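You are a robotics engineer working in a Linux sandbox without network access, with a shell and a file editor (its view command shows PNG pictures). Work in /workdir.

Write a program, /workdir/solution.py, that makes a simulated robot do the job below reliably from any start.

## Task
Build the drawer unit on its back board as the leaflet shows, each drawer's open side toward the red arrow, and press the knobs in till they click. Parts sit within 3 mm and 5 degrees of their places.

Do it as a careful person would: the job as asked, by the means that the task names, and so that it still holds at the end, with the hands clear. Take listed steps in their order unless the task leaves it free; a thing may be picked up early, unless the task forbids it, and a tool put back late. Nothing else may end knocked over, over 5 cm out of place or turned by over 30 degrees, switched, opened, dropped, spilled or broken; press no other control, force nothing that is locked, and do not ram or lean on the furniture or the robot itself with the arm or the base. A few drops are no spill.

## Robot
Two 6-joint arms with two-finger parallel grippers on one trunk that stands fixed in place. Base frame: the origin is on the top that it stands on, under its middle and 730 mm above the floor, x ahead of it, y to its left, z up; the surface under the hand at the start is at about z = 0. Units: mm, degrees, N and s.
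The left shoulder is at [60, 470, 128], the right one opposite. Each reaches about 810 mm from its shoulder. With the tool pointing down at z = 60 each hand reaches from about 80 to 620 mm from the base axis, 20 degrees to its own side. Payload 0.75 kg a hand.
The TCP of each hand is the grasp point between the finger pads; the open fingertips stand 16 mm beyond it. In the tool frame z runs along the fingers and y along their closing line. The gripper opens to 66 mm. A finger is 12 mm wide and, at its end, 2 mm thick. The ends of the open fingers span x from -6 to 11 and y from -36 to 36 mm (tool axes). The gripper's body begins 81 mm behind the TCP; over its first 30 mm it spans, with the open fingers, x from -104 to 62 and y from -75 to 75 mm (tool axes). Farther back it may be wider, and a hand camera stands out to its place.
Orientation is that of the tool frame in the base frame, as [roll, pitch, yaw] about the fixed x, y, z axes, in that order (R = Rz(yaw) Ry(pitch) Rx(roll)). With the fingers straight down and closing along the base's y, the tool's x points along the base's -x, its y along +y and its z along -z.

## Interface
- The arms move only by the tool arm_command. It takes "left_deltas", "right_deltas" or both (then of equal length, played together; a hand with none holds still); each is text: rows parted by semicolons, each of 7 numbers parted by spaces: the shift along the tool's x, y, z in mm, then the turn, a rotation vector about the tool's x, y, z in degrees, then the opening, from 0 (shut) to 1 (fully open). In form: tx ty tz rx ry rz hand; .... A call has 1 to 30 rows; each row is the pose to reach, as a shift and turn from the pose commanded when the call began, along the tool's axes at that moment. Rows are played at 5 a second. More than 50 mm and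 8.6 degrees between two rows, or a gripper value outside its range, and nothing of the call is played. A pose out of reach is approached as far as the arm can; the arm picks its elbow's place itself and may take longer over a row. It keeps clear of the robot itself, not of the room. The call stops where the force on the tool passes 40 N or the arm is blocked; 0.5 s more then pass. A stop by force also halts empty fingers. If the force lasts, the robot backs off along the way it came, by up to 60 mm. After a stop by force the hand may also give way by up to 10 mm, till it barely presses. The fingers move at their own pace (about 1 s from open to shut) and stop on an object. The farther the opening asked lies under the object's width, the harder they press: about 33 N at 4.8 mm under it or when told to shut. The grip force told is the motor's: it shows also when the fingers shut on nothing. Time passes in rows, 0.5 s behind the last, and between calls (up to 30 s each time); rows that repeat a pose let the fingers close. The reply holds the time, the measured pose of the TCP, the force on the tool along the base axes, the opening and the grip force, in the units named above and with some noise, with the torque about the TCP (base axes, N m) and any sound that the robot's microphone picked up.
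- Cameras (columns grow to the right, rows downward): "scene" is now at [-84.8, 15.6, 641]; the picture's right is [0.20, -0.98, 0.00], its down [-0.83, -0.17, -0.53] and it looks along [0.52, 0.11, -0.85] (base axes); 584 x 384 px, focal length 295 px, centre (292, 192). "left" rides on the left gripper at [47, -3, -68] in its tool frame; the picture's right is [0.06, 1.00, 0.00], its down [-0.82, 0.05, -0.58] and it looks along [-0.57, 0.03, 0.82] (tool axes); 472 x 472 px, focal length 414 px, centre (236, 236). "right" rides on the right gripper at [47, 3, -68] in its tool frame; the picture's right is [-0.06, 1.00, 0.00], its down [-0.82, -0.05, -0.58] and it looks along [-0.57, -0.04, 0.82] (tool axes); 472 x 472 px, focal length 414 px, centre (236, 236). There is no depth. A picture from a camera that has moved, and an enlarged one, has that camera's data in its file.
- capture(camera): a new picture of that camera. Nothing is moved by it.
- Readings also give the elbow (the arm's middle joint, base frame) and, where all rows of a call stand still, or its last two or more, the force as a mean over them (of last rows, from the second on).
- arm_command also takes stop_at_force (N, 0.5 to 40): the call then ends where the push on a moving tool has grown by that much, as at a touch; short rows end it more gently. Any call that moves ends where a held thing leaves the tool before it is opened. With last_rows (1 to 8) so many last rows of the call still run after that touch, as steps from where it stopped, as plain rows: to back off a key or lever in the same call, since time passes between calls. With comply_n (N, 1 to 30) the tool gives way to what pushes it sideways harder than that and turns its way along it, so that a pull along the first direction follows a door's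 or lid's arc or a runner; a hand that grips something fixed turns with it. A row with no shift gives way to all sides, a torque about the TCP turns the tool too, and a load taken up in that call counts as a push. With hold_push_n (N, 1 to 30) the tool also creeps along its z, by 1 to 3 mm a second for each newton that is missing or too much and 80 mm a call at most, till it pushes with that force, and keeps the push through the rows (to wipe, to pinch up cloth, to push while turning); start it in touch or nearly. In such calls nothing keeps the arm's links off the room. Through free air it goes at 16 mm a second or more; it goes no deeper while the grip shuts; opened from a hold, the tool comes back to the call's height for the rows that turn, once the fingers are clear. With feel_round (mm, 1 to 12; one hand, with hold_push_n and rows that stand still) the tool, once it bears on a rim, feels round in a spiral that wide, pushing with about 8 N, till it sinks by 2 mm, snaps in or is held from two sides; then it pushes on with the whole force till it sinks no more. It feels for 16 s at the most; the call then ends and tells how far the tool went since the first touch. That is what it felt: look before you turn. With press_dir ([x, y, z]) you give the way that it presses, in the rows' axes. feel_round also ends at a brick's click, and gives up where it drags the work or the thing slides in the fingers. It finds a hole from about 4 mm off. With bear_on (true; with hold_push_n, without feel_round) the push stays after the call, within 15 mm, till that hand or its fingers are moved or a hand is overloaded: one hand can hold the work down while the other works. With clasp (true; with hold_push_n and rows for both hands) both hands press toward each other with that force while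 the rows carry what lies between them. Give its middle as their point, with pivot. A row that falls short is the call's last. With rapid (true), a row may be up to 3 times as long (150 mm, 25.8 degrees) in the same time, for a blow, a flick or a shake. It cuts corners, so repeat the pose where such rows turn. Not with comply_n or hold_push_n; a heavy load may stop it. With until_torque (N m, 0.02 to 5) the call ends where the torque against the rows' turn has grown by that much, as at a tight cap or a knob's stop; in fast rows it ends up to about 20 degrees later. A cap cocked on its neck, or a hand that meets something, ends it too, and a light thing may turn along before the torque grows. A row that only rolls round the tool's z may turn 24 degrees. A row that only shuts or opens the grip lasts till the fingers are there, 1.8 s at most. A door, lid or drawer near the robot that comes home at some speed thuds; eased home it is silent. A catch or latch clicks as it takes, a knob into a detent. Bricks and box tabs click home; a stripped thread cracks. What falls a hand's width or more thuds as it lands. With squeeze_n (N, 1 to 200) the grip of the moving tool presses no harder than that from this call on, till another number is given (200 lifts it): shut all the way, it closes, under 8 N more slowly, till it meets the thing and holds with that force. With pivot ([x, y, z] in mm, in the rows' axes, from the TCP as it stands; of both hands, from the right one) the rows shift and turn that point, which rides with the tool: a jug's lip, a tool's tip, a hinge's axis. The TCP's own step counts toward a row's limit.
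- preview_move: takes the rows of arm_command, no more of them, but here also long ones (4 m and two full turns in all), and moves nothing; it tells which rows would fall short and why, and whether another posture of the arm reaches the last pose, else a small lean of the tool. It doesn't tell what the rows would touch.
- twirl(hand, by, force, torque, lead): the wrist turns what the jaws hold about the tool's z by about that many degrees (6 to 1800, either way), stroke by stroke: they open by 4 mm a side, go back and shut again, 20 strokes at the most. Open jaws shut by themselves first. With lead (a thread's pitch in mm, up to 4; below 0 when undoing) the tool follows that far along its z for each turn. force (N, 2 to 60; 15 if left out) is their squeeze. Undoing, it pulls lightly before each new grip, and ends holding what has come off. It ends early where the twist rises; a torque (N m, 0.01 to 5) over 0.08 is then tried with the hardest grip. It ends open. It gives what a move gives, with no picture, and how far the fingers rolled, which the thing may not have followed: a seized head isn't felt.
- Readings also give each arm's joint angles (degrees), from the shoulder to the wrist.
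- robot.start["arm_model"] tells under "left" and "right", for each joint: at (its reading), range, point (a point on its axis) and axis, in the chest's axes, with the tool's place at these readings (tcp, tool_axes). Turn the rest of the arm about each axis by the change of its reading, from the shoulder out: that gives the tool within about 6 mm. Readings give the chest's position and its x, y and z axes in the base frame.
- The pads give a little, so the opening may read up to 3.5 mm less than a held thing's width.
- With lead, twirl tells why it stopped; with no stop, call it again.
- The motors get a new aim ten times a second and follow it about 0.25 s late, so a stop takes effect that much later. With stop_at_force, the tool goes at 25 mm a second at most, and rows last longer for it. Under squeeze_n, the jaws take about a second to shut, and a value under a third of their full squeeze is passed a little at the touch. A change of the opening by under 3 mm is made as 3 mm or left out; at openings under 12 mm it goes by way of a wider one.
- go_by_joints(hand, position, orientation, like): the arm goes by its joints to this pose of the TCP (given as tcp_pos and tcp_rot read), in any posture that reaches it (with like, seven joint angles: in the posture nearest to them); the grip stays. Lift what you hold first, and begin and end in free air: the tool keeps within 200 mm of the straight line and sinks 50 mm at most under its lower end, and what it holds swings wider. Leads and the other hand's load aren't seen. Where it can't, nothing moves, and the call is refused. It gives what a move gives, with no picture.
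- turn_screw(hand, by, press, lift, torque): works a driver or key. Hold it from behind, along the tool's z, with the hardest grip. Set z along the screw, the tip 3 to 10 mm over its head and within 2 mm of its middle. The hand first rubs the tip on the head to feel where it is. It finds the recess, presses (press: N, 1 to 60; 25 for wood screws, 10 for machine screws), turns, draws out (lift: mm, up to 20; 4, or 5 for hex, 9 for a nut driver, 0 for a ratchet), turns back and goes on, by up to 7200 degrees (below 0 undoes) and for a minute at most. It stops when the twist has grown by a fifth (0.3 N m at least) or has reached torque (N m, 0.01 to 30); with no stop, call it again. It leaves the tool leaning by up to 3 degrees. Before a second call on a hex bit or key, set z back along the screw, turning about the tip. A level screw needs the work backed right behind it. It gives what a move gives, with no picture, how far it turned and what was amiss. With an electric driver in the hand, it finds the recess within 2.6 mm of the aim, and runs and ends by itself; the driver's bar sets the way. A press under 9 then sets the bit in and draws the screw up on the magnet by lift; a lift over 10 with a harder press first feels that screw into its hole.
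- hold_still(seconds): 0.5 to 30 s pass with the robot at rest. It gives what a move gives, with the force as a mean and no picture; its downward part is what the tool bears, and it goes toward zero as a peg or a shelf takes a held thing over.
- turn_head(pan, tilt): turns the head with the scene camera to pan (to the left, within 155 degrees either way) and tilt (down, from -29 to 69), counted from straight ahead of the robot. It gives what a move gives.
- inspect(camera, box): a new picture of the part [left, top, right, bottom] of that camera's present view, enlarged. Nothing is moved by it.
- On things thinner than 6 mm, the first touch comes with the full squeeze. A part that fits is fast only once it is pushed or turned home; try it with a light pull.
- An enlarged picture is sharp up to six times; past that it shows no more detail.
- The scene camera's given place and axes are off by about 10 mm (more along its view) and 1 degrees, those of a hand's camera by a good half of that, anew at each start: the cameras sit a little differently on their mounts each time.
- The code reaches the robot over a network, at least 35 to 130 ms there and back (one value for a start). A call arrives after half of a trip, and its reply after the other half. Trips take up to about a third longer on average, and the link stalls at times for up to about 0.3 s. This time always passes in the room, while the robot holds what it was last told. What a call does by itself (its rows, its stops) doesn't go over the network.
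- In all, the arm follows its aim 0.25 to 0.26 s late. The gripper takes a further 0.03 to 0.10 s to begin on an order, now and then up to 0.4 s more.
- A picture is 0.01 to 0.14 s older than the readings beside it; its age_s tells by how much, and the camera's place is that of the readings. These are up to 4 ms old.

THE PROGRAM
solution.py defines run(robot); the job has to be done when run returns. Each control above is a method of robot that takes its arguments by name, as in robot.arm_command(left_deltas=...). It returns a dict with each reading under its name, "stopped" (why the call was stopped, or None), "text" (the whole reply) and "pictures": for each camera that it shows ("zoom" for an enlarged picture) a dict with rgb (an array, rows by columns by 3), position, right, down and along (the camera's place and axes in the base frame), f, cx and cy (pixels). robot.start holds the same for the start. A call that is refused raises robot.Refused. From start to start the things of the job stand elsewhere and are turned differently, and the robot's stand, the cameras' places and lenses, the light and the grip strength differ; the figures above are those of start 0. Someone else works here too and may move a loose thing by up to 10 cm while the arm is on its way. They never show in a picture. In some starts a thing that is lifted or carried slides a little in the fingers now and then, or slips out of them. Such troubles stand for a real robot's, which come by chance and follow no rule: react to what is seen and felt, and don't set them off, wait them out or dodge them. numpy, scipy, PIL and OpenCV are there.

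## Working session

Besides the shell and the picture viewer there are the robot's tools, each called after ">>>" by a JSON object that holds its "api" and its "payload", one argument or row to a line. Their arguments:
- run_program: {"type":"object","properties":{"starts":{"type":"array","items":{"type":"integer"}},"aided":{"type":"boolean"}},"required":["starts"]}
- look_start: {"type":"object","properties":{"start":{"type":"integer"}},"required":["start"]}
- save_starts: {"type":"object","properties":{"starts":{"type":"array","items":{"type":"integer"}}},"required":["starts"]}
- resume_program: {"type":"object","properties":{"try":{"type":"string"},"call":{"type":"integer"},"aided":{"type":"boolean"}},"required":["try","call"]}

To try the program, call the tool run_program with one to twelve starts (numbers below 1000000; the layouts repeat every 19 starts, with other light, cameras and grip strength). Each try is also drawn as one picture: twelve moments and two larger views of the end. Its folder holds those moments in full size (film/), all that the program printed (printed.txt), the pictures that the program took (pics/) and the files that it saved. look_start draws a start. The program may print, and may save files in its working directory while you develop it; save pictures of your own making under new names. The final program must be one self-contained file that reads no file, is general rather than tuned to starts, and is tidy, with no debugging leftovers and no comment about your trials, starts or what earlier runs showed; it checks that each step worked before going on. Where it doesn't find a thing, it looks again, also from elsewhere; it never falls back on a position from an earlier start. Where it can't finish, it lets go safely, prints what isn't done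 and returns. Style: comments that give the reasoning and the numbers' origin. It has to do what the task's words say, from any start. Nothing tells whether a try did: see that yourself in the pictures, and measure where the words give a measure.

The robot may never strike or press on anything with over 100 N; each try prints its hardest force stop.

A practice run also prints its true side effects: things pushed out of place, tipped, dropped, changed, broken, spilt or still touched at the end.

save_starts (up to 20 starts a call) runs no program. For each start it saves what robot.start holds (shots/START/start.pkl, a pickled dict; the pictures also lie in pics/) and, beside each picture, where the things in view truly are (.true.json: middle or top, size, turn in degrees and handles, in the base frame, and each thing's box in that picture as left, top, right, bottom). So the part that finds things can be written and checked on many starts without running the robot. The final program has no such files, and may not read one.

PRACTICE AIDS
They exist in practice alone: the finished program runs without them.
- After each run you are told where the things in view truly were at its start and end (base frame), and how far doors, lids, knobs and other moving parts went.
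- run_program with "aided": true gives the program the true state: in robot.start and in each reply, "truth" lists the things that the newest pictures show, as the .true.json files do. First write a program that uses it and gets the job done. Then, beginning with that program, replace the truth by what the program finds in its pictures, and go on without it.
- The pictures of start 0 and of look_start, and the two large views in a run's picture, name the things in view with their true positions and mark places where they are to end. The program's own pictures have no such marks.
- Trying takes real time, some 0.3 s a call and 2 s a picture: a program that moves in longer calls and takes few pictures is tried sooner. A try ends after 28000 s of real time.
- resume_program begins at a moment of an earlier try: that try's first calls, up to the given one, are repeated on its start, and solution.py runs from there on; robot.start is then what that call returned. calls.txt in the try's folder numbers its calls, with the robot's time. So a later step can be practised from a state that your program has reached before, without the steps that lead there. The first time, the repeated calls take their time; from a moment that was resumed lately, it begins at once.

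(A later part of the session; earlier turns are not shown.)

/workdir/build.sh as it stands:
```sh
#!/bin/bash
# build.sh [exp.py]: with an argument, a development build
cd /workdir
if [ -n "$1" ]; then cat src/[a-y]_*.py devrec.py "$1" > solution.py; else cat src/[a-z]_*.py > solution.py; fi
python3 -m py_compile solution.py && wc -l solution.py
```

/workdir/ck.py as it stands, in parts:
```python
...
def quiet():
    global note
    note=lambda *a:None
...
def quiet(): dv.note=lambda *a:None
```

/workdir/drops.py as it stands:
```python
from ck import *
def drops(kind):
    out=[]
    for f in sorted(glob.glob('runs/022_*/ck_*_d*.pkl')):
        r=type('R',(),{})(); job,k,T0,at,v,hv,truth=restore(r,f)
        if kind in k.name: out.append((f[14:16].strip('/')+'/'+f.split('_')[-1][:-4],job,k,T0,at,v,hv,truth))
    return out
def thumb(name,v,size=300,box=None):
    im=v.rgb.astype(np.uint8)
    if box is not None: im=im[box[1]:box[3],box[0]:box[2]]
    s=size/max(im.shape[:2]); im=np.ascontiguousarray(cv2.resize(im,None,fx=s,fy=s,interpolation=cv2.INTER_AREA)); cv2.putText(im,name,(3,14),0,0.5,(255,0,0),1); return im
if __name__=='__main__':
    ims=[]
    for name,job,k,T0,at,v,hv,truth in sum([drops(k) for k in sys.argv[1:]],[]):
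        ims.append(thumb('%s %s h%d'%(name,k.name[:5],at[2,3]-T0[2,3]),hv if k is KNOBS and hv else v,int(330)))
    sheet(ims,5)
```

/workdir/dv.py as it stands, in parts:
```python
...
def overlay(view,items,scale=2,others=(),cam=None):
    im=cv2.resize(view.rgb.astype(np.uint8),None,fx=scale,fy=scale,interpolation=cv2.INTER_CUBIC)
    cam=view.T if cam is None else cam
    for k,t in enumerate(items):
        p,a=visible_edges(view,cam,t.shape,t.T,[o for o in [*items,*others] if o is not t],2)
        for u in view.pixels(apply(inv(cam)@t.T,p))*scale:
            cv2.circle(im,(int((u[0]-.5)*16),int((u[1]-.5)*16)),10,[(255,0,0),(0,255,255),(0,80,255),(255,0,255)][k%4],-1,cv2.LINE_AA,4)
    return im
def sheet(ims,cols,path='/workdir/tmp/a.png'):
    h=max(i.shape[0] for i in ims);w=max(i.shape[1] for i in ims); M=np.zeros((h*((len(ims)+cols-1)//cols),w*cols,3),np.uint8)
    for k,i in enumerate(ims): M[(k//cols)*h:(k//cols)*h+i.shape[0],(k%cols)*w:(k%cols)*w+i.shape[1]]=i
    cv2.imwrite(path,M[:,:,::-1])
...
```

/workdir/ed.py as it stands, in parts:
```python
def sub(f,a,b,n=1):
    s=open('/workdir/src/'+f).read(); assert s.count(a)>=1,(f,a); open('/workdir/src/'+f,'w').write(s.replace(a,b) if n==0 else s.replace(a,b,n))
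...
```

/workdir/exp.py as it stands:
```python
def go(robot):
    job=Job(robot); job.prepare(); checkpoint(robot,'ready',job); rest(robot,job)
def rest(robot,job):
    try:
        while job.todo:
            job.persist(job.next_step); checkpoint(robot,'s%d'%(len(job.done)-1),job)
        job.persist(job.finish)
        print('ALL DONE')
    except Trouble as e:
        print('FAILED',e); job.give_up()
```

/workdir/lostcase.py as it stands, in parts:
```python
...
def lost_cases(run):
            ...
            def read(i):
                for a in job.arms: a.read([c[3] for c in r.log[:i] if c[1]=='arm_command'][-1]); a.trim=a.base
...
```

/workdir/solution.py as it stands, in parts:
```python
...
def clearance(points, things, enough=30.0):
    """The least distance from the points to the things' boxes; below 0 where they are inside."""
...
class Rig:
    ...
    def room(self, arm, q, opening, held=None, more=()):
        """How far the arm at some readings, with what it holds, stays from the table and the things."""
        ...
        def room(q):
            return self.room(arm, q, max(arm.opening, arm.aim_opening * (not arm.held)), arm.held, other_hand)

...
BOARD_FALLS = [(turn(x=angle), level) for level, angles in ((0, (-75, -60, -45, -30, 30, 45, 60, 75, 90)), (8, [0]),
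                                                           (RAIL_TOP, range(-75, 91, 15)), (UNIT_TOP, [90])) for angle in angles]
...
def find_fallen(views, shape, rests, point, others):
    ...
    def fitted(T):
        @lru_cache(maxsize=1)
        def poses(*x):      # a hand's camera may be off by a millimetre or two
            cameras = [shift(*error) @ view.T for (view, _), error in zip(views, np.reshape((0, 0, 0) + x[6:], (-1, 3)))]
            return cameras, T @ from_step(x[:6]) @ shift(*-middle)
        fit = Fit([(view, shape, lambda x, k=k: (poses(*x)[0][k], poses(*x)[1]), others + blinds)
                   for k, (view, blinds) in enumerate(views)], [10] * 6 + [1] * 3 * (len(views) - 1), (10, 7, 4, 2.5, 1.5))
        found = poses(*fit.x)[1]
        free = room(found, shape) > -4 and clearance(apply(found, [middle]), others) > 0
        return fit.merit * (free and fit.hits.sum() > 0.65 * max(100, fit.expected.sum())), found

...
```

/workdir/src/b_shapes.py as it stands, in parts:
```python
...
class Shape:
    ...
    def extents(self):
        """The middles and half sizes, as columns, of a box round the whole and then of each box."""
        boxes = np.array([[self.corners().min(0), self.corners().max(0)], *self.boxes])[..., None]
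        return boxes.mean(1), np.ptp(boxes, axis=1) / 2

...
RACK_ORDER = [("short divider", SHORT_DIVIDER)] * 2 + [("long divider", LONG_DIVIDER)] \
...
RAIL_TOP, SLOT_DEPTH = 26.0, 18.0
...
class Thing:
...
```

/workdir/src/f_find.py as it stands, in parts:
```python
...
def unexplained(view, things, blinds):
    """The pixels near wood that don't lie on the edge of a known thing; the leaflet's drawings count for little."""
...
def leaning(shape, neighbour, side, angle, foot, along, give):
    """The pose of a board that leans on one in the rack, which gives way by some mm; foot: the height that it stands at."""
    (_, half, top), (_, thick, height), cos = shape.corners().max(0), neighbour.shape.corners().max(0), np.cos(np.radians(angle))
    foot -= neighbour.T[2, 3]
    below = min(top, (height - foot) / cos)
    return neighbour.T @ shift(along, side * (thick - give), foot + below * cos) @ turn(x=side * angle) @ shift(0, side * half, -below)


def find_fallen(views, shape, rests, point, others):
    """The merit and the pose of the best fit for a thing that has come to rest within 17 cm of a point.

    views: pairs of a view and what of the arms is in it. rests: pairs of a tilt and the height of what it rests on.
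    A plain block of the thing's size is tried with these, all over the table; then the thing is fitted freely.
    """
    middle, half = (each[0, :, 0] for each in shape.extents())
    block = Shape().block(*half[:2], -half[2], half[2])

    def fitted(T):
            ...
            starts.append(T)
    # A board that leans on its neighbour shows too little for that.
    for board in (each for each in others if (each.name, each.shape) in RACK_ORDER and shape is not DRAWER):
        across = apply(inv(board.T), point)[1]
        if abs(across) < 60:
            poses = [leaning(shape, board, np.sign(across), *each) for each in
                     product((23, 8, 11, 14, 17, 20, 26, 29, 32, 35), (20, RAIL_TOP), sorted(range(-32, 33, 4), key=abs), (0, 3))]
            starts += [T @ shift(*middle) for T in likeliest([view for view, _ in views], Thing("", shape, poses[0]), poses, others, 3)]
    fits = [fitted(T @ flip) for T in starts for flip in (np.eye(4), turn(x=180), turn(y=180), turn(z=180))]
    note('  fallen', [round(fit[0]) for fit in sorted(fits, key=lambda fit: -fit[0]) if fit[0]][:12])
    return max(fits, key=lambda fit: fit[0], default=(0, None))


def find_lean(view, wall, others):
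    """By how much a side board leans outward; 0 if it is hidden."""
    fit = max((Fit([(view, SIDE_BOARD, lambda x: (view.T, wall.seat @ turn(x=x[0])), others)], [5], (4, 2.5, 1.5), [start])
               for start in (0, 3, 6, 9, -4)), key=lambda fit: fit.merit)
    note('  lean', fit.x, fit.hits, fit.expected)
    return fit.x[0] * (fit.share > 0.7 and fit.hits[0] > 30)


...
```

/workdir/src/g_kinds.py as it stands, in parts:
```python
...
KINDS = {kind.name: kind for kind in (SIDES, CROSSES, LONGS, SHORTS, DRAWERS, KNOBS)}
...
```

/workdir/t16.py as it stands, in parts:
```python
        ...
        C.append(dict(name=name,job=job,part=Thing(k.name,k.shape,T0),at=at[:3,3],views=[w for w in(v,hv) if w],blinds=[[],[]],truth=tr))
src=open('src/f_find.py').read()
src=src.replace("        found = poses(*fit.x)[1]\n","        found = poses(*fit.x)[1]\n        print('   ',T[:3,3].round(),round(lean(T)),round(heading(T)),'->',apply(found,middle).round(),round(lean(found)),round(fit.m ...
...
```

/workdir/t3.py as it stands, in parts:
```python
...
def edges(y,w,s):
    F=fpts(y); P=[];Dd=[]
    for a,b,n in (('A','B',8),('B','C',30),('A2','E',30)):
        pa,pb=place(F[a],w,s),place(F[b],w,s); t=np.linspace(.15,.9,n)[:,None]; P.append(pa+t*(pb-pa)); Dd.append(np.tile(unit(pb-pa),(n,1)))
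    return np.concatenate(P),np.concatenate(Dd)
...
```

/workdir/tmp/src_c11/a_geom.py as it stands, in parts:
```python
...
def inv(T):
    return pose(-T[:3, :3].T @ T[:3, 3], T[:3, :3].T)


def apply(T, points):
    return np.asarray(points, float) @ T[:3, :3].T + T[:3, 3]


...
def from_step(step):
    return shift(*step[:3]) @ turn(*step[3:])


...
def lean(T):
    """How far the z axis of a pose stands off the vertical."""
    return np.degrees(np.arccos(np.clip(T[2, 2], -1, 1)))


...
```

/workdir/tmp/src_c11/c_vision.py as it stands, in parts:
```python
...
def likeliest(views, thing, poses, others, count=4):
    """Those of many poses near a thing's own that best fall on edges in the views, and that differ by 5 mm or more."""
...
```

```bash
cd /workdir && sed -n 251,470p src/j_job.py
```

```text
            self.left_at = None
        raise Trouble("the %s doesn't go in" % kind.name)

    def lower(self, arm, kind, place, corner, drop):
        """Lowers a part that has entered; gives whether it went all the way."""
        end, catches, sweeps = kind.rim - 9, 0, 0
        for goal in (*kind.pauses, drop):
            while kind.height(self.offset(arm, place)) > goal + 2.3:
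                step = to_step(self.offset(arm, place))
                height, caught = step[2], kind.height(self.offset(arm, place)) > end + 3
                astray = kind in (CROSSES, LONGS) and (not sweeps or self.beside_notch(place, step))
                catches, sweeps = catches + (caught and not astray), sweeps + astray
                if catches > 3 or sweeps > 3:
                    return False
                if not astray:
                    # The walls hold the part in line more finely than a picture shows: where it is now, it is right.
                    # Only the side boards don't, since they give way.
                    step *= [kind in (CROSSES, LONGS), 0, 1] + [height > kind.rim - 20] * 3
                    arm.held.T = inv(arm.tool) @ self.unit.T @ place @ from_step(step)
                rows = [kind.level(height + 1.5 * caught, (0, 0, 0), 2)]
                if astray:
                    # Swung slowly to and fro, an end that rubs on a side board beside its notch drops into it.
                    end, swing = height - (10 if sweeps == 1 else 3), 1.5 + sweeps
                    rows += [(-0.4 * step[0] * np.sign(corner[0]), trail / 2, h - kind.rim, 0, 0, trail, (0, 0, 0), 0, count)
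                             for h, trail, count in zip(np.linspace(height, end, 5), (0, swing, -swing, swing / 2), (2, 4, 8, 6))]
                elif caught or goal > 0 and height < goal + 11:
                    # On a ledge the load soon holds the part fast. So there it sinks by only a millimetre while it is
                    # pushed once round in a circle.
                    end = max(goal, height - 5) if caught else goal
                    rows += [kind.level(h, (1.1 * np.cos(2 * np.pi * h), 1.1 * np.sin(2 * np.pi * h), 0))
                             for h in np.arange(height + 1.5 * caught, end + 1, -1 / 8)]
                else:
                    end = goal      # the last 12 mm go slowly, since that is where a board meets its groove's rim
                    rows += [kind.level(goal + 12, (0, 0, 0), int((height - goal) / 8))] * int(height > goal + 16)
                self.play(arm, kind, place, corner, rows + [kind.level(end, (0, 0, -0.5 - 2 * (end == 0)), count) for count in (4, 2)])
        return True

    def beside_notch(self, place, step):
        """Whether an end of the held part reaches less than a fifth of the 3.5 mm into its notch."""
        along = step[0] * place[0, 0] * np.array([1, -1])
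        depths = 3.5 + along - np.radians([wall.lean for wall in self.walls]) * (step[2] + place[2, 3] + GROOVE_DEPTH)
        note('  depths', depths, [round(float(wall.lean), 1) for wall in self.walls])
        return depths.min() < 0.7

    # ---- seeing that it is home
    def over(self, point):
        """The arm and the tool pose to press on a point: leant a little, so that one known corner of the fingers bears."""
        ways = []
        for arm in self.arms:
            x, y, _ = point - arm.shoulder
            for tilt, turned in ((tilt, turned) for tilt in (8, 16, 24, 32, 40) for turned in (0, 60, -60, 110, -110)):
                tool = flat(*point[:2], np.degrees(np.arctan2(y, x)) + turned, point[2]) @ turn(y=-tilt) @ DOWN @ shift(*-FRONT_TIP)
                cost = 0.3 * tilt + 0.05 * abs(turned) + 0.02 * np.linalg.norm(point - arm.tool[:3, 3])
                ways.append((cost + self.effort(arm, [shift(z=h) @ tool for h in (5, 50)], 0), arm, tool))
        effort, arm, tool = cheapest(ways)
        if effort == np.inf:
            raise Trouble("no hand can press there")
        self.park(self.other(arm))
        return arm, tool

    def bear_down(self, arm, tool, point, forces):
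        """Presses down with one force after the other, until something clicks."""
        steps = [(tool, [0, 0, -force], point, rows) for force in forces for rows in (4, 2)]
        for k in range(0, len(steps), 2):
            if not self.clicked:
                self.press(arm, steps[k:k + 2])
                note('  pressed', steps[k][1], arm.tool[:3, 3] - tool[:3, 3], arm.force, self.clicked)
        self.send(arm, [arm.aim_for(arm.q)] * 3)

    def push(self, point, forces):
        """Presses with the shut fingertips on a point of the unit's frame, harder and harder until something clicks."""
        arm, tool = self.over(apply(self.unit.T, point))
        tool = inv(self.unit.T) @ tool
        arm.aim_opening = 0
        self.travel(arm, shift(z=25) @ self.unit.T @ tool)
        if not self.measure_unit(arm):
            raise Trouble("the unit isn't where it should be")
        tool, point = self.unit.T @ tool, apply(self.unit.T, point)
        self.press(arm, [(shift(z=4) @ tool, [0, 0, 0], point, 5), (tool, [0, 0, -2], point, 4)])
        self.bear_down(arm, tool, point, forces)
        self.move(arm, shift(z=40) @ tool, pace=0.5)
        return arm

    def seat(self, step):
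        """Looks at the part that was let go in its place, and presses it home if it isn't."""
        kind, (arm, place) = step.kind, self.left_at
        top = kind.top + (kind is KNOBS)
        for attempt in range(4):
            part = Thing(kind.name, kind.shape, self.unit.T @ place)
            if np.linalg.norm(arm.tool[:3, 3] - apply(part.T, [0, 0, top])) > 110:
                arm, tool = self.over(apply(part.T, [0, 0, top]))
                self.travel(arm, shift(z=50) @ tool)
            trials = [shift(z=z) @ part.T for z in np.arange(0, kind.rim, 1.5)]
            found = self.measure_unit(arm, (part, IN_PLACE), trials=trials)
            offset = inv(self.unit.T @ place) @ part.T
            note('  seat', found, to_step(offset), self.clicked)
            if not found or np.linalg.norm(offset[:2, 3]) > 3:
                self.left_at = None
                self.lose(Thing(kind.name, kind.shape, self.unit.T @ place, step.colour))
                raise Trouble("the %s isn't in its place" % kind.name)
            if kind.height(offset) < 2.5 and (kind is not KNOBS or self.clicked):
                if kind is SIDES:
                    self.walls.append(Wall(self.unit, place))
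                    self.things.append(self.walls[-1])
                else:
                    self.unit.shape = Shape().add(self.unit.shape).add(kind.shape, place)
                self.done.append(self.todo.pop(0))
                self.left_at = None
                return
            arm = self.push(apply(place, [0, 0, top + max(0, offset[2, 3])]), KNOB_FORCES if kind is KNOBS else (3, 6))
        raise Trouble("the %s doesn't go home" % kind.name)

    def leans(self):
        """Looks by how much each side board leans outward."""
        view = self.scene_view(np.concatenate([each.corners for each in [self.unit] + self.walls]), margin=8)
        blinds = self.left.blinds + self.right.blinds + [arm.load for arm in self.arms if arm.held]
        for wall in self.walls:
            wall.lean = find_lean(view, wall, self.besides(wall) + blinds)
        return np.array([wall.lean for wall in self.walls])

    def straighten(self):
        """Pushes upright each side board that leans; pushed over by more than 4 degrees, one wedges in its groove.

        It is pushed at its upper edge by the face of the board in the hand, or else by the side of the shut fingers.
        """
        for _ in range(4):
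            leans, holder = self.leans(), self.holder()
            worst = abs(leans).argmax()
            if abs(leans[worst]) < 2:
                return
            seat, out, ways = self.walls[worst].seat, -np.sign(leans[worst]), []
            if holder:
                half, tools = holder.held.shape.corners()[:, 1].max(), [turn(z=yaw) @ inv(holder.held.T) for yaw in (0, 180)]
            else:
                half, tools = 7.5, [grip.T for grip in grips((0, 0, 0), 0, 0, 0, TILTS)]        # a finger, 12 mm behind its end
            for arm, tool, x in product([holder] if holder else self.arms, tools, (0, 35, -35)):
                near, far = (seat @ shift(x, out * (6 + half + gap), 83 - 12) @ tool for gap in (0, 6 + 1.5 * abs(leans[worst])))
                cost = self.effort(arm, [far, shift(z=40) @ far], arm.opening * bool(holder)) + 0.4 * (180 - lean(far)) + 0.1 * abs(x)
                if cost < np.inf and arm.in_range(near) and self.room(arm, arm.reach(far), 0, arm.held) > 2:
                    ways.append((cost, arm, near, far))
            if not ways:
                break
            _, arm, near, far = cheapest(ways)
            note('straighten', leans, arm.side)
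            self.park(self.other(arm))
            arm.aim_opening = 0
            self.travel(arm, shift(z=40) @ far)
            self.measure_unit(arm)
            self.move(arm, far, pace=0.4)
            # Once a cross board is in, there is something to push against.
            force = -out * seat[:3, 1] * (1.0 if len(self.done) > 2 else 0.0)
            self.press(arm, [(near, force, apply(near, PAD), rows) for rows in (7, 3)])
            self.move(arm, far, shift(z=40) @ far, pace=0.4)
            self.park(arm)
        raise Trouble("a side board doesn't stay upright")

    # ---- the whole
    def recover(self):
        """After a trouble: frees the hands, takes them out of the way and looks at everything afresh."""
        for arm in self.arms:
            if arm.held and not self.holds(arm):
                if not self.left_at:
                    self.lose(arm.load)
                arm.held = None
            if arm.held:
                self.left_at = None
                if arm.load.corners[:, 2].min() < 130 and arm.tool[2, 3] < 200:
                    self.move(arm, self.lifted(arm, arm.held.shape, arm.load.T, inv(arm.held.T)), pace=0.3)
            elif arm.tool[2, 3] < 150:
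                self.grip(arm, min(arm.opening + 9, FULL_OPENING), rows=4)
                self.move(arm, drawn_back(arm.tool), pace=0.4)
        self.survey()

    def next_step(self, troubles):
        """Puts in the part that is due, going on from wherever the last trouble left it."""
        arm = self.holder()
        if arm and (troubles > 1 or self.taken.spot is not None):       # it goes better with a fresh hold
            self.mistrust[arm.side, id(self.taken.grip)] += 15
            self.set_down(arm)
        if not self.left_at:
            if not self.holder():
                if not self.done:
                    self.draw_near()
                self.fetch()
            self.insert(self.holder(), self.todo[0])
        self.seat(self.todo[0])

    def persist(self, action):
        """Tries an action until it works, seven times at the most."""
        for troubles in range(7):
            try:
                if troubles:
                    self.recover()
                return action(troubles)
            except Trouble as trouble:
                note('TROUBLE', trouble, 't', self.robot.t, 'call', self.robot.n)
                last = trouble
        raise last

    def finish(self, troubles):
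        for arm in self.arms:
            self.park(arm)
        self.find_unit()
        self.straighten()

    def give_up(self):
        """Sets down what is held and takes the hands away."""
        self.recover()
        if self.holder():
            self.set_down(self.holder())
        for arm in self.arms:
            self.park(arm)
```

```bash
cd /workdir && cat t20.py lostcase.py allcases.py
```

```text
from allcases import *
quiet()
for c in all_cases()[int(sys.argv[1])::2]:
    part=c['part']; t=time.time(); job=c['job']
    merit,T=find_fallen(c['views'],part.shape,BOARD_FALLS,c['at'],job.things)
    tr=c['truth']; ctr=apply(job.left.base,tr['centre']) if tr else np.zeros(3)
    print(c['name'],part.name[:5],tr and tr['tilt'],'merit',round(merit),'err',np.linalg.norm(apply(T,[0,0,KINDS[part.name].top/2])-ctr).round(),round(lean(T)),'%.0fs'%(time.time()-t),flush=True)
# the searches of a run: (job before, part, views)
from ck import *
import re,dv
def truth_at(log,n): return [r['truth'] for m,_,_,r in log if m<=n and r.get('truth')][-1]
def lost_cases(run):
    out=[]
    for folder in sorted(glob.glob('runs/%03d_start*'%run)):
        notes=open(folder+'/notes.txt').read(); cks=sorted((int(os.path.basename(f).split('_')[1]),f) for f in glob.glob(folder+'/ck_*'))
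        for m in re.finditer(r'DROP (.*?) \[(.*?)\] call (\d+)',notes):
            name,at,n=m.group(1),np.array(m.group(2).split(),float),int(m.group(3))
            if name in('knob','drawer'): continue
            r=Replay(folder); r.t=0; job=restore(r,[f for k,f in cks if k<=n][-1])
            if job.holder() or not job.named(name): continue
            plan=re.findall(r"plan .*?array\(\[(.*?)\]",notes[:m.start()])[-1]; p=np.array(plan.split(','),float)
            part=min(job.named(name),key=lambda t:np.linalg.norm(t.T[:2,3]-p[:2])); job.things.remove(part)
            end,f=[c for c in cks if c[0]>n][0]; after=restore(r,f); job.unit.T=after.unit.T
            ks=[i for i,c in enumerate(r.log) if n+2<c[0]<=end and c[1]=='capture']
            j=[i for i in range(ks[0]) if r.log[i][1]=='inspect'][-1]
            def pic(i): r.k=i; r.p=sum(c[1] in('capture','inspect') for c in r.log[:i])
            def read(i):
                for a in job.arms: a.read([c[3] for c in r.log[:i] if c[1]=='arm_command'][-1]); a.trim=a.base
            read(j); pic(j); views=[(job.scene_view(region((0,1),(0,1),(0,1))),job.left.blinds+job.right.blinds)]
            for k in ks[:2]:
                if any(c[1]=='inspect' for c in r.log[j+1:k]): break
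                read(k); pic(k); arm=job.left if r.log[k][2]['camera']=='left' else job.right; views.append((job.hand_view(arm),arm.blinds))
            tr=[t for t in truth_at(r.log,r.log[ks[0]][0])+truth_at(r.log,r.log[j][0]) if name.split()[0] in t['name']]
            b=job.left.base
            tr=max(tr,key=lambda t:min([np.linalg.norm(apply(b,t['centre'])-o.corners.mean(0)) for o in job.things]+[np.linalg.norm(apply(b,t['centre'])-apply(job.unit.T@s.places[0],[0,0,40])) for s in job.done]),default=None)
            out.append(dict(name='%s:%d'%(folder[5:8]+'/'+folder[14:],n),job=job,part=part,at=at,views=views,truth=tr))
    return out
if __name__=='__main__':
    quiet(); ims=[]
    for c in lost_cases(25):
        tr=c['truth']; print(c['name'],c['part'].name,len(c['views']),tr and (apply(c['job'].left.base,tr['centre']).round(),tr['yaw'],tr['tilt']))
        if c['name'] in sys.argv[1:]: ims+=[overlay(v,[t for t in c['job'].things if t.name in KINDS],500/max(v.size),b) for v,b in c['views']]+[np.zeros((5,5,3),np.uint8)]*(3-len(c['views']))
    sheet(ims,3)
from lostcase import *
import drops
def all_cases():
    C=lost_cases(24)+lost_cases(25)
    for name,job,k,T0,at,v,hv,truth in sum([drops.drops(k) for k in ('board','divider')],[]):
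        tr=max([t for t in truth if k.name.split()[0] in t['name']] or truth,key=lambda t:min(np.linalg.norm(apply(job.left.base,t['centre'])-o.corners.mean(0)) for o in job.things))
        if not hasattr(job,'walls'): job.walls=[]
        job.mistrust=Counter()
        C.append(dict(name=name,job=job,part=Thing(k.name,k.shape,T0),at=at[:3,3],views=[(w,[]) for w in(v,hv) if w],truth=tr))
    return C
def true_poses(c):
    tr=c['truth']; job=c['job']; top=KINDS[c['part'].name].top; ctr=apply(job.left.base,tr['centre'])
    return [shift(*ctr)@turn(z=heading(job.left.base)+tr['yaw'])@turn(x=s*tr['tilt'])@f@shift(z=-top/2) for s in(1,-1) for f in (np.eye(4),turn(z=180))]
if __name__=='__main__':
    quiet()
    for c in all_cases():
        tr=c['truth']
        if not tr or not 8<min(tr['tilt'],180-tr['tilt'])<50: continue
        shape=c['part'].shape; views=c['views']; others=c['job'].things; res=[]
        middle=shape.extents()[0][0,:,0]
        for T in true_poses(c):
            T=T@shift(*middle)
            @lru_cache(maxsize=1)
            def poses(*x):
                cameras = [shift(*error) @ view.T for (view, _), error in zip(views, np.reshape((0, 0, 0) + x[6:], (-1, 3)))]
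                return cameras, T @ from_step(x[:6]) @ shift(*-middle)
            fit = Fit([(view, shape, lambda x, k=k: (poses(*x)[0][k], poses(*x)[1]), others + blinds) for k, (view, blinds) in enumerate(views)], [10] * 6 + [1] * 3 * (len(views) - 1), (10, 7, 4, 2.5, 1.5))
            res.append((round(fit.merit),fit.hits,fit.expected,fit.x.round(1),round(clearance(apply(poses(*fit.x)[1],shape.cloud()),others),1)))
        print(c['name'],c['part'].name,tr['tilt'],*max(res,key=lambda r:r[0]))
```

```bash
cd /workdir && ./build.sh exp.py && cat > t21.py <<'EOF'
from allcases import *
quiet()
ims=[]
for c in lost_cases(24)+lost_cases(25):
    if c['name'] not in ('024/44:245','025/5:229','025/12:193'): continue
    shape=c['part'].shape; others=c['job'].things; views=c['views']; point=c['at']; tr=c['truth']
    print(c['name'],c['part'].name,point,tr and (apply(c['job'].left.base,tr['centre']),tr['yaw'],tr['tilt']),len(views))
    ims+=[overlay(v,[t for t in others if t.name in KINDS],500/max(v.size),b) for v,b in views]+[np.zeros((5,5,3),np.uint8)]*(3-len(views))
    if not tr: continue
    ctr=apply(c['job'].left.base,tr['centre']); middle=shape.extents()[0][0,:,0]
    for view, blinds in views: view.heed = unexplained(view, others, blinds)
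    for board in (each for each in others if (each.name, each.shape) in RACK_ORDER):
        across = apply(inv(board.T), point)[1]
        print(' ',board.name,'across',across,'truth in board',apply(inv(board.T),ctr))
        if abs(across)<60:
            P=list(product((23, 8, 11, 14, 17, 20, 26, 29, 32, 35), (20, RAIL_TOP), sorted(range(-32, 33, 4), key=abs), (0, 3)))
            poses = [leaning(shape, board, np.sign(across), *each) for each in P]
            d=[np.linalg.norm(apply(T,middle)-ctr)+abs(lean(T)-tr['tilt']) for T in poses]; k=np.argmin(d)
            print('    best',P[k],d[k])
            for T in likeliest([view for view, _ in views], Thing("", shape, poses[0]), poses, others, 3):
                print('    pick',P[[np.allclose(T,p) for p in poses].index(True)])
sheet(ims,3)
EOF
export OMP_NUM_THREADS=1 OPENBLAS_NUM_THREADS=1; python3 t21.py
```

```text
2468 solution.py
024/44:245 short divider [253.82 338.3  119.84] (array([221.83, 340.04,  61.  ]), -90.0, 23) 2
  short divider across 42.13878575644955 truth in board [-0.62 10.13 53.  ]
    best (23, 26.0, 0, 3) 2.364014389345011
    pick (29, 26.0, 4, 3)
    pick (35, 26.0, 8, 3)
    pick (35, 20, 12, 3)
025/12:193 cross board [334.73 485.43  52.8 ] (array([327.  , 490.08,  68.  ]), -93.0, 0) 2
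  short divider across 108.81804116425789 truth in board [-15.23 101.06  60.  ]
  short divider across 67.83530651205922 truth in board [-15.22  60.07  60.  ]
  long divider across 26.88905383914056 truth in board [-15.03  19.13  60.  ]
    best (8, 26.0, -16, 0) 16.008124618719613
    pick (8, 20, 0, 3)
    pick (8, 20, 8, 3)
    pick (20, 20, 0, 0)
  cross board across -55.21684499438874 truth in board [-15.02 -62.98  60.  ]
    best (8, 20, -16, 0) 55.232983246060236
    pick (14, 20, 4, 0)
    pick (26, 20, 4, 3)
    pick (35, 26.0, 0, 3)
025/5:229 cross board [332.33 377.34  56.  ] (array([352.14, 379.36,  60.  ]), -90.0, 28) 3
  short divider across 114.88901291657703 truth in board [  3.9  134.69  52.  ]
  short divider across 73.91028600026038 truth in board [ 3.85 93.71 52.  ]
  long divider across 32.9501904473608 truth in board [ 3.93 52.75 52.  ]
    best (29, 20, 4, 0) 30.711629313810192
    pick (26, 26.0, 8, 0)
    pick (17, 26.0, 16, 0)
    pick (26, 20, 8, 0)
  cross board across -48.98713076913839 truth in board [  3.8  -29.19  52.  ]
    best (29, 20, 4, 0) 2.5353999875627875
    pick (23, 26.0, 8, 3)
    pick (29, 26.0, 8, 3)
    pick (17, 20, 8, 3)
```

View /workdir/tmp/a.png

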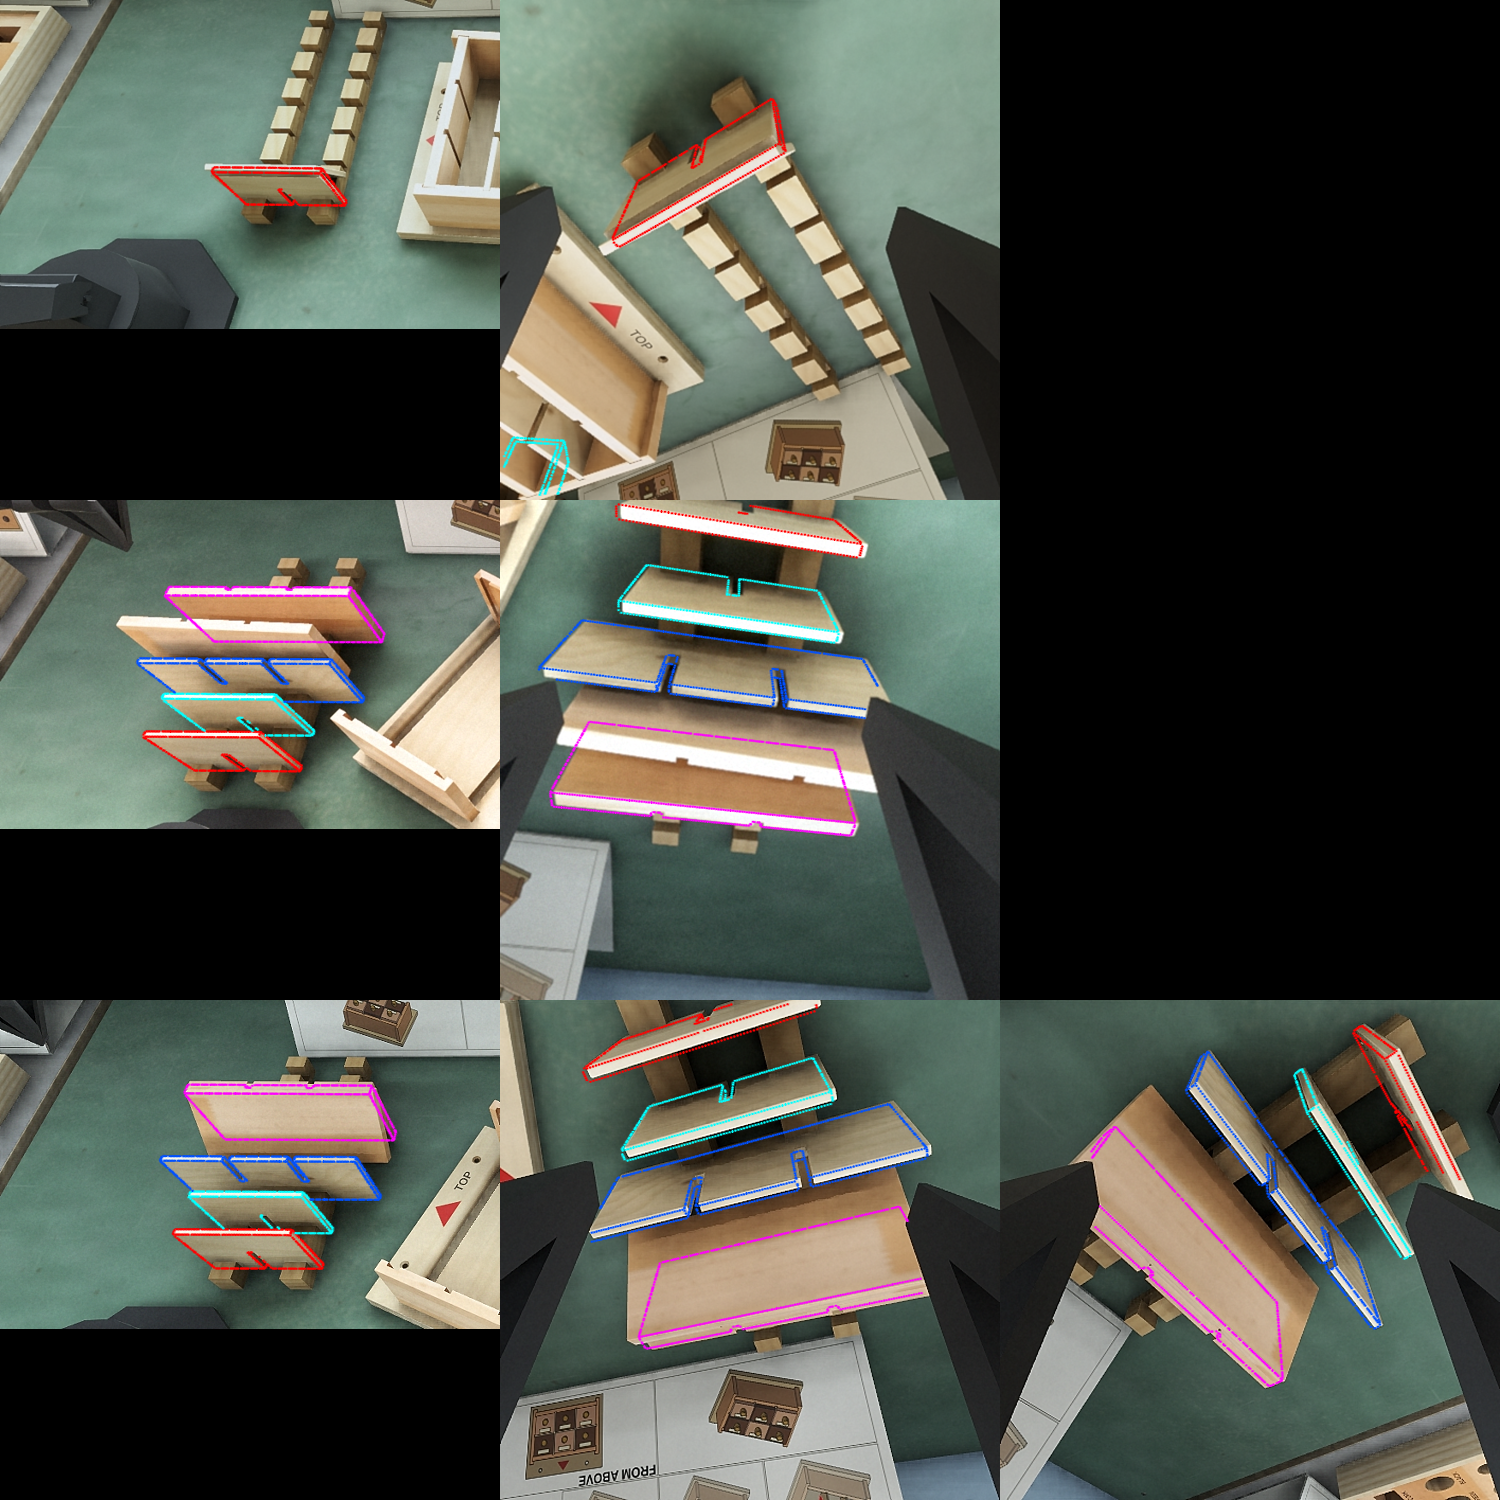

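```bash
cd /workdir && cat > t22.py <<'EOF'
from allcases import *
import solution as S, inspect
quiet()
src=inspect.getsource(S.find_fallen).replace("        return fit.merit * (free","        LOG.append((fit.merit,fit.hits,fit.expected,room(found,shape),clearance(apply(found, [middle]), others),apply(found,middle),lean(found),T[:3,3],lean(T)))\n        return fit.merit * (free")
G=dict(S.__dict__); G['LOG']=LOG=[]; G['note']=lambda *a:None; exec(src,G)
for c in lost_cases(24)+lost_cases(25):
    if c['name'] not in ('024/44:245','025/5:229','025/12:193'): continue
    shape=c['part'].shape; others=c['job'].things; views=c['views']; point=c['at']; tr=c['truth']
    ctr=apply(c['job'].left.base,tr['centre']); LOG.clear()
    print(c['name'],G['find_fallen'](views,shape,BOARD_FALLS,point,others)[0],tr['tilt'])
    for k in np.argsort([np.linalg.norm(l[5]-ctr) for l in LOG])[:7]:
        l=LOG[k]; print('  ',k,round(l[0]),l[1],l[2],'room %.1f %.1f'%l[3:5],l[5]-ctr,round(l[6]),'from',l[7]-ctr,round(l[8]))
EOF
export OMP_NUM_THREADS=1 OPENBLAS_NUM_THREADS=1; python3 t22.py
```

```text
024/44:245 -0.0 23
   11 -48 [95 99] [252 352] room 10.1 29.4 [ 17.93 -35.69  36.77] 87 from [ 16.99 -36.74  35.  ] 90
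   8 -49 [92 98] [251 348] room 10.8 29.4 [ 17.25 -35.88  37.96] 87 from [ 16.99 -36.74  35.  ] 90
   9 -39 [102 129] [247 354] room 11.0 29.6 [ 17.01 -35.76  38.57] 93 from [ 16.99 -36.74  35.  ] 90
   10 -42 [102 123] [243 356] room 11.0 29.5 [ 16.92 -35.99  38.65] 93 from [ 16.99 -36.74  35.  ] 90
   1 -49 [ 75 119] [241 338] room 7.3 30.0 [ 33.75 -52.76  34.31] 94 from [ 31.99 -51.74  35.  ] 90
   2 -46 [ 88 120] [245 328] room 5.6 30.0 [ 34.82 -53.42  33.4 ] 95 from [ 31.99 -51.74  35.  ] 90
   3 -37 [124 110] [240 335] room 2.5 30.0 [ 37.   -52.92  33.05] 83 from [ 31.99 -51.74  35.  ] 90
025/12:193 -0.0 0
   18 -47 [118 126] [310 281] room 2.2 13.8 [ -2.38 -10.42   4.95] 172 from [-2.27 -9.65 -0.36] 165
   16 -64 [70 53] [300 291] room -3.0 11.2 [ -5.03 -11.04   3.78] 14 from [-2.27 -9.65 -0.36] 15
   19 -3 [167 184] [246 201] room 3.5 15.1 [ -1.09 -11.05   6.4 ] 3 from [-2.27 -9.65 -0.36] 15
   17 -6 [162 184] [237 207] room 2.0 13.7 [ -2.48 -11.89   7.7 ] 176 from [-2.27 -9.65 -0.36] 165
   4 -40 [195 149] [334 311] room -1.0 30.0 [14.93 -0.88 -3.88] 9 from [17.73  0.35 -0.36] 15
   6 -36 [201 173] [350 301] room -0.8 30.0 [15.08 -0.83 -4.45] 171 from [17.73  0.35 -0.36] 165
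   7 -11 [168 126] [255 268] room -0.4 30.0 [15.93  0.47 -2.81] 10 from [17.73  0.35 -0.36] 15
025/5:229 -0.0 28
   1 -18 [ 93 166 136] [179 247 286] room -4.1 14.6 [ 8.57 -3.85  3.5 ] 131 from [10.19 -2.02 -0.41] 135
   2 -77 [ 96 169 122] [284 399 433] room -3.9 15.0 [ 8.16 -4.03  4.34] 132 from [10.19 -2.02 -0.41] 135
   19 -21 [ 47 111 138] [171 164 278] room -4.0 13.9 [ 9.3  -3.98  0.27] 51 from [15.19 -2.02 -8.05] 60
   0 -76 [ 94 169 107] [272 396 423] room -4.1 14.7 [ 8.51 -4.04  3.81] 49 from [10.19 -2.02 -0.41] 45
   3 -18 [ 97 162 131] [175 250 273] room -4.1 14.2 [ 8.93 -3.81  3.03] 50 from [10.19 -2.02 -0.41] 45
   5 -17 [180  88 146] [262 342 341] room -2.4 14.2 [ 9.02 -2.65  4.85] 154 from [10.19 -2.02  7.64] 165
   18 -79 [ 96 158 112] [270 386 415] room -4.1 13.6 [ 9.55 -4.14  2.27] 130 from [15.19 -2.02 -8.05] 120
```

```bash
cd /workdir && cat ck.py | head -30; head -12 dv.py; grep -n "RACK_ORDER" solution.py
```

```text
from dv import *
_n=note
exec(open('/workdir/devrec.py').read().split("def run(robot)")[0])
note=_n
def load(run,name):
    f=[f for f in glob.glob(run+'/ck_*_%s.pkl'%name)][0]
    r=Replay(run); r.t=0
    job=restore(r,f); r.k=[i for i,c in enumerate(r.log) if c[0]>r.n][0] if r.log[-1][0]>r.n else len(r.log)
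    r.p=sum(c[1] in('capture','inspect') for c in r.log[:r.k])
    return job
def replay(run,ck,step,maxn=999):
    """Replays a step; gives the list of (call, views, things) for each measure."""
    job=load(run,ck); out=[]; views=[]
    hv,sv,me=job.hand_view,job.scene_view,job.measure
    job.hand_view=lambda a:(views.append(hv(a)),views[-1])[1]
    job.scene_view=lambda *a,**k:(views.append(sv(*a,**k)),views[-1])[1]
    def measure(arm,loose=(),**k):
        views.clear(); r=me(arm,loose,**k); views[0].T=arm.tool@arm.mount
        out.append((job.robot.log[job.robot.k-1][0],list(views),[Thing(t.name,t.shape,t.T) for t,_ in loose]+([arm.load] if arm.held else []),arm.blinds))
        if len(out)>=maxn: raise KeyboardInterrupt
        return r
    job.measure=measure; job.robot.n=0
    try: job.do(STEPS[step])
    except (KeyboardInterrupt,Trouble,AssertionError,IndexError) as e: print(repr(e))
    return job,out
def show(items,cols=3,size=620):
    ims=[]
    for v,things,blinds in items:
        ims.append(overlay(v,things,size/max(v.size),blinds))
    sheet(ims,cols)
# offline helpers
import glob,pickle,json,sys,time
for f in sorted(glob.glob('/workdir/src/[a-y]_*.py')): exec(compile(open(f).read(),f,'exec'))
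np.set_printoptions(suppress=True,linewidth=170,precision=2)
def loadpic(f):
    f=f[:-4] if f.endswith('.png') else f
    j=json.load(open(f+'.json')); j['rgb']=cv2.imread(f+'.png')[:,:,::-1].copy(); return j
def overlay(view,items,scale=2,others=(),cam=None):
    im=cv2.resize(view.rgb.astype(np.uint8),None,fx=scale,fy=scale,interpolation=cv2.INTER_CUBIC)
    cam=view.T if cam is None else cam
    for k,t in enumerate(items):
        p,a=visible_edges(view,cam,t.shape,t.T,[o for o in [*items,*others] if o is not t],2)
237:RACK_ORDER = [("short divider", SHORT_DIVIDER)] * 2 + [("long divider", LONG_DIVIDER)] \
241:for (_, board), place in zip(RACK_ORDER, RACK_PLACES):
245:SLOT_WALLS = [place[0, 3] + s * (board.corners()[:, 1].max() + 0.4) for (_, board), place in zip(RACK_ORDER, RACK_PLACES) for s in (-1, 1)]
1232:    for board in (each for each in others if (each.name, each.shape) in RACK_ORDER and shape is not DRAWER):
1574:                self.things += [Thing(name, RAILS, T)] + [Thing(*board, T @ place) for board, place in zip(RACK_ORDER, RACK_PLACES)]
1856:        slots = [rack @ place @ shift(x) @ turn(z=yaw) for (_, board), place in zip(RACK_ORDER, RACK_PLACES) for yaw in (0, 180)
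```

```bash
cd /workdir && cat > t22.py <<'EOF'
from allcases import *
import dv
quiet()
txt=open('src/f_find.py').read(); src=txt[txt.index('def find_fallen'):txt.index('def find_lean')]
src=src.replace("        return fit.merit * (free","        LOG.append((fit.merit,fit.hits,fit.expected,room(found,shape),clearance(apply(found, [middle]), others),apply(found,middle),lean(found),T[:3,3],lean(T)))\n        return fit.merit * (free")
G=dict(dv.__dict__); G['LOG']=LOG=[]; G['note']=lambda *a:None; exec(src,G)
for c in lost_cases(24)+lost_cases(25):
    if c['name'] not in ('024/44:245','025/5:229','025/12:193'): continue
    shape=c['part'].shape; others=c['job'].things; views=c['views']; point=c['at']; tr=c['truth']
    ctr=apply(c['job'].left.base,tr['centre']); LOG.clear(); t=time.time()
    print(c['name'],G['find_fallen'](views,shape,BOARD_FALLS,point,others)[0],tr['tilt'],len(LOG),time.time()-t)
    for k in np.argsort([np.linalg.norm(l[5]-ctr) for l in LOG])[:7]:
        l=LOG[k]; print('  ',k,round(l[0]),l[1],l[2],'room %.1f %.1f'%l[3:5],l[5]-ctr,round(l[6]),'from',l[7]-ctr,round(l[8]))
EOF
export OMP_NUM_THREADS=1 OPENBLAS_NUM_THREADS=1; python3 t22.py
```

```text
024/44:245 -0.0 23 52 11.932770013809204
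   40 -3 [102  83] [106 232] room -1.3 10.7 [ 3.6  -1.72  2.83] 29 from [ 5.87 -4.67 -0.75] 29
   43 -3 [103  75] [107 228] room -1.3 10.6 [ 3.41 -1.45  3.21] 29 from [ 5.87 -4.67 -0.75] 29
   42 -5 [107 102] [116 235] room 0.2 10.7 [ 3.54 -1.55  3.17] 151 from [ 5.87 -4.67 -0.75] 151
   41 -1 [102 108] [109 241] room 0.2 10.8 [ 3.69 -1.78  3.04] 151 from [ 5.87 -4.67 -0.75] 151
   47 -18 [103  95] [161 228] room -1.6 15.8 [ 8.64 -6.16 -1.07] 33 from [10.65 -8.72 -2.56] 35
   46 -22 [114  89] [174 236] room -1.7 15.9 [ 8.75 -6.22 -1.28] 147 from [10.65 -8.72 -2.56] 145
   45 -19 [115  89] [172 230] room -1.6 16.1 [ 8.93 -6.57 -1.58] 147 from [10.65 -8.72 -2.56] 145
025/12:193 -0.0 0 64 16.131630420684814
   18 -47 [118 126] [310 281] room 2.2 13.8 [ -2.38 -10.42   4.95] 172 from [-2.27 -9.65 -0.36] 165
   16 -64 [70 53] [300 291] room -3.0 11.2 [ -5.03 -11.04   3.78] 14 from [-2.27 -9.65 -0.36] 15
   19 -3 [167 184] [246 201] room 3.5 15.1 [ -1.09 -11.05   6.4 ] 3 from [-2.27 -9.65 -0.36] 15
   17 -6 [162 184] [237 207] room 2.0 13.7 [ -2.48 -11.89   7.7 ] 176 from [-2.27 -9.65 -0.36] 165
   4 -40 [195 149] [334 311] room -1.0 30.0 [14.93 -0.88 -3.88] 9 from [17.73  0.35 -0.36] 15
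   6 -36 [201 173] [350 301] room -0.8 30.0 [15.08 -0.83 -4.45] 171 from [17.73  0.35 -0.36] 165
   7 -11 [168 126] [255 268] room -0.4 30.0 [15.93  0.47 -2.81] 10 from [17.73  0.35 -0.36] 15
025/5:229 -0.0 28 64 24.48514485359192
   61 -93 [149 187 153] [375 478 467] room -5.6 14.6 [ 8.61 -2.51 -0.16] 160 from [10.85 -4.25  1.44] 163
   59 -94 [102 118 160] [352 398 483] room -4.0 16.7 [ 6.46 -3.89  5.06] 43 from [ 5.01 -4.23  5.21] 29
   63 -93 [145 218 163] [377 477 471] room -6.5 14.3 [ 8.83 -2.44 -0.15] 19 from [10.85 -4.25  1.44] 17
   58 -23 [111 122 155] [248 293 328] room -4.1 16.6 [ 6.54 -3.54  5.39] 139 from [ 5.01 -4.23  5.21] 151
   56 -22 [111 112 147] [241 282 311] room -4.1 16.9 [ 6.23 -3.72  5.64] 42 from [ 5.01 -4.23  5.21] 29
   57 -89 [102 139 136] [354 386 480] room -4.1 16.9 [ 6.28 -4.17  5.62] 135 from [ 5.01 -4.23  5.21] 151
   62 -15 [146 234 193] [264 342 344] room -6.9 14.2 [ 9.01 -2.65  0.33] 161 from [10.85 -4.25  1.44] 163
```

```bash
cd /workdir && cp src/f_find.py tmp/f_find_c12.py && python3 - <<'EOF'
from ed import *
sub('f_find.py','''    fits = [fitted(T @ flip) for T in starts''','''    # The starts lie up to 10 mm and 10 degrees off, which is more than a fit bridges among so many edges.
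    for size in (6, 4, 2.5):
        steps = np.array([from_step(step) for step in np.random.default_rng(0).normal(0, size, (2500, 6)) * (np.arange(2500) > 0)[:, None]])
        starts = [likeliest([view for view, _ in views], Thing("", block, T), T @ steps, others, 1)[0] for T in starts]
    fits = [fitted(T @ flip) for T in starts''')
EOF
export OMP_NUM_THREADS=1 OPENBLAS_NUM_THREADS=1; python3 t22.py
```

```text
024/44:245 2.3134469717577417 23 52 11.234355926513672
   40 2 [ 87 131] [101 220] room -3.0 4.3 [-2.83 -2.98  0.71] 28 from [-2.43 -4.8  -0.55] 27
   42 -1 [ 98 125] [116 214] room -1.7 4.3 [-2.82 -3.19  0.63] 152 from [-2.43 -4.8  -0.55] 153
   43 0 [ 85 124] [101 214] room -2.9 5.9 [-1.33 -5.66 -2.41] 28 from [-2.43 -4.8  -0.55] 27
   41 -2 [ 88 124] [105 212] room -3.1 6.2 [-0.97 -5.96 -3.01] 152 from [-2.43 -4.8  -0.55] 153
   46 -3 [ 96 124] [118 216] room -2.7 3.4 [ -3.85 -10.43   2.07] 152 from [-1.5  -9.72 -1.74] 151
   44 2 [ 84 126] [101 208] room -3.0 3.5 [ -3.77 -10.5    2.03] 28 from [-1.5  -9.72 -1.74] 29
   45 -2 [ 78 121] [102 209] room -3.2 2.8 [ -4.4  -10.05   3.26] 151 from [-1.5  -9.72 -1.74] 151
025/12:193 34.86317503809015 0 64 14.58771300315857
   48 35 [234 211] [239 215] room -1.0 23.2 [ 7.1  -0.96 -1.13] 1 from [ 7.82 -3.05 -0.66] 4
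   19 35 [234 211] [239 215] room -1.0 23.2 [ 7.11 -0.95 -1.14] 1 from [ 8.5  -0.86 -1.72] 2
   50 33 [230 208] [235 212] room -1.0 23.3 [ 7.15 -0.93 -1.1 ] 179 from [ 7.82 -3.05 -0.66] 176
   17 33 [230 208] [235 212] room -1.0 23.3 [ 7.17 -0.91 -1.12] 179 from [ 8.5  -0.86 -1.72] 178
   51 -5 [242 197] [307 286] room -1.4 23.4 [ 7.3  -0.73 -1.46] 1 from [ 7.82 -3.05 -0.66] 4
   16 -4 [243 195] [308 279] room -1.5 23.5 [ 7.34 -0.68 -1.51] 1 from [ 8.5  -0.86 -1.72] 2
   49 -4 [246 198] [312 283] room -1.5 23.5 [ 7.33 -0.67 -1.54] 179 from [ 7.82 -3.05 -0.66] 176
025/5:229 -0.0 28 64 24.521442651748657
   1 -24 [ 91 153 105] [179 239 267] room -4.1 15.3 [ 7.87 -4.27  3.87] 129 from [ 7.26 -4.18  3.24] 137
   3 -18 [ 91 149 102] [170 231 235] room -4.1 15.0 [ 8.16 -4.32  3.49] 52 from [ 7.26 -4.18  3.24] 43
   7 -27 [ 75 146 101] [172 243 261] room -4.1 14.9 [ 8.28 -4.42  3.07] 51 from [10.19 -2.31 -0.21] 44
   58 -23 [ 92 170 100] [176 251 262] room -4.1 14.8 [ 8.41 -4.23  3.21] 129 from [ 9.48 -3.93  2.94] 138
   5 -22 [ 95 159  99] [176 247 253] room -4.0 14.4 [ 8.76 -3.87  2.83] 129 from [10.19 -2.31 -0.21] 136
   0 -75 [ 99 168 115] [284 396 434] room -4.0 15.4 [ 7.76 -4.32  4.75] 49 from [ 7.26 -4.18  3.24] 43
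   2 -78 [ 96 158 134] [286 396 441] room -4.1 15.5 [ 7.7  -4.39  4.83] 132 from [ 7.26 -4.18  3.24] 137
```

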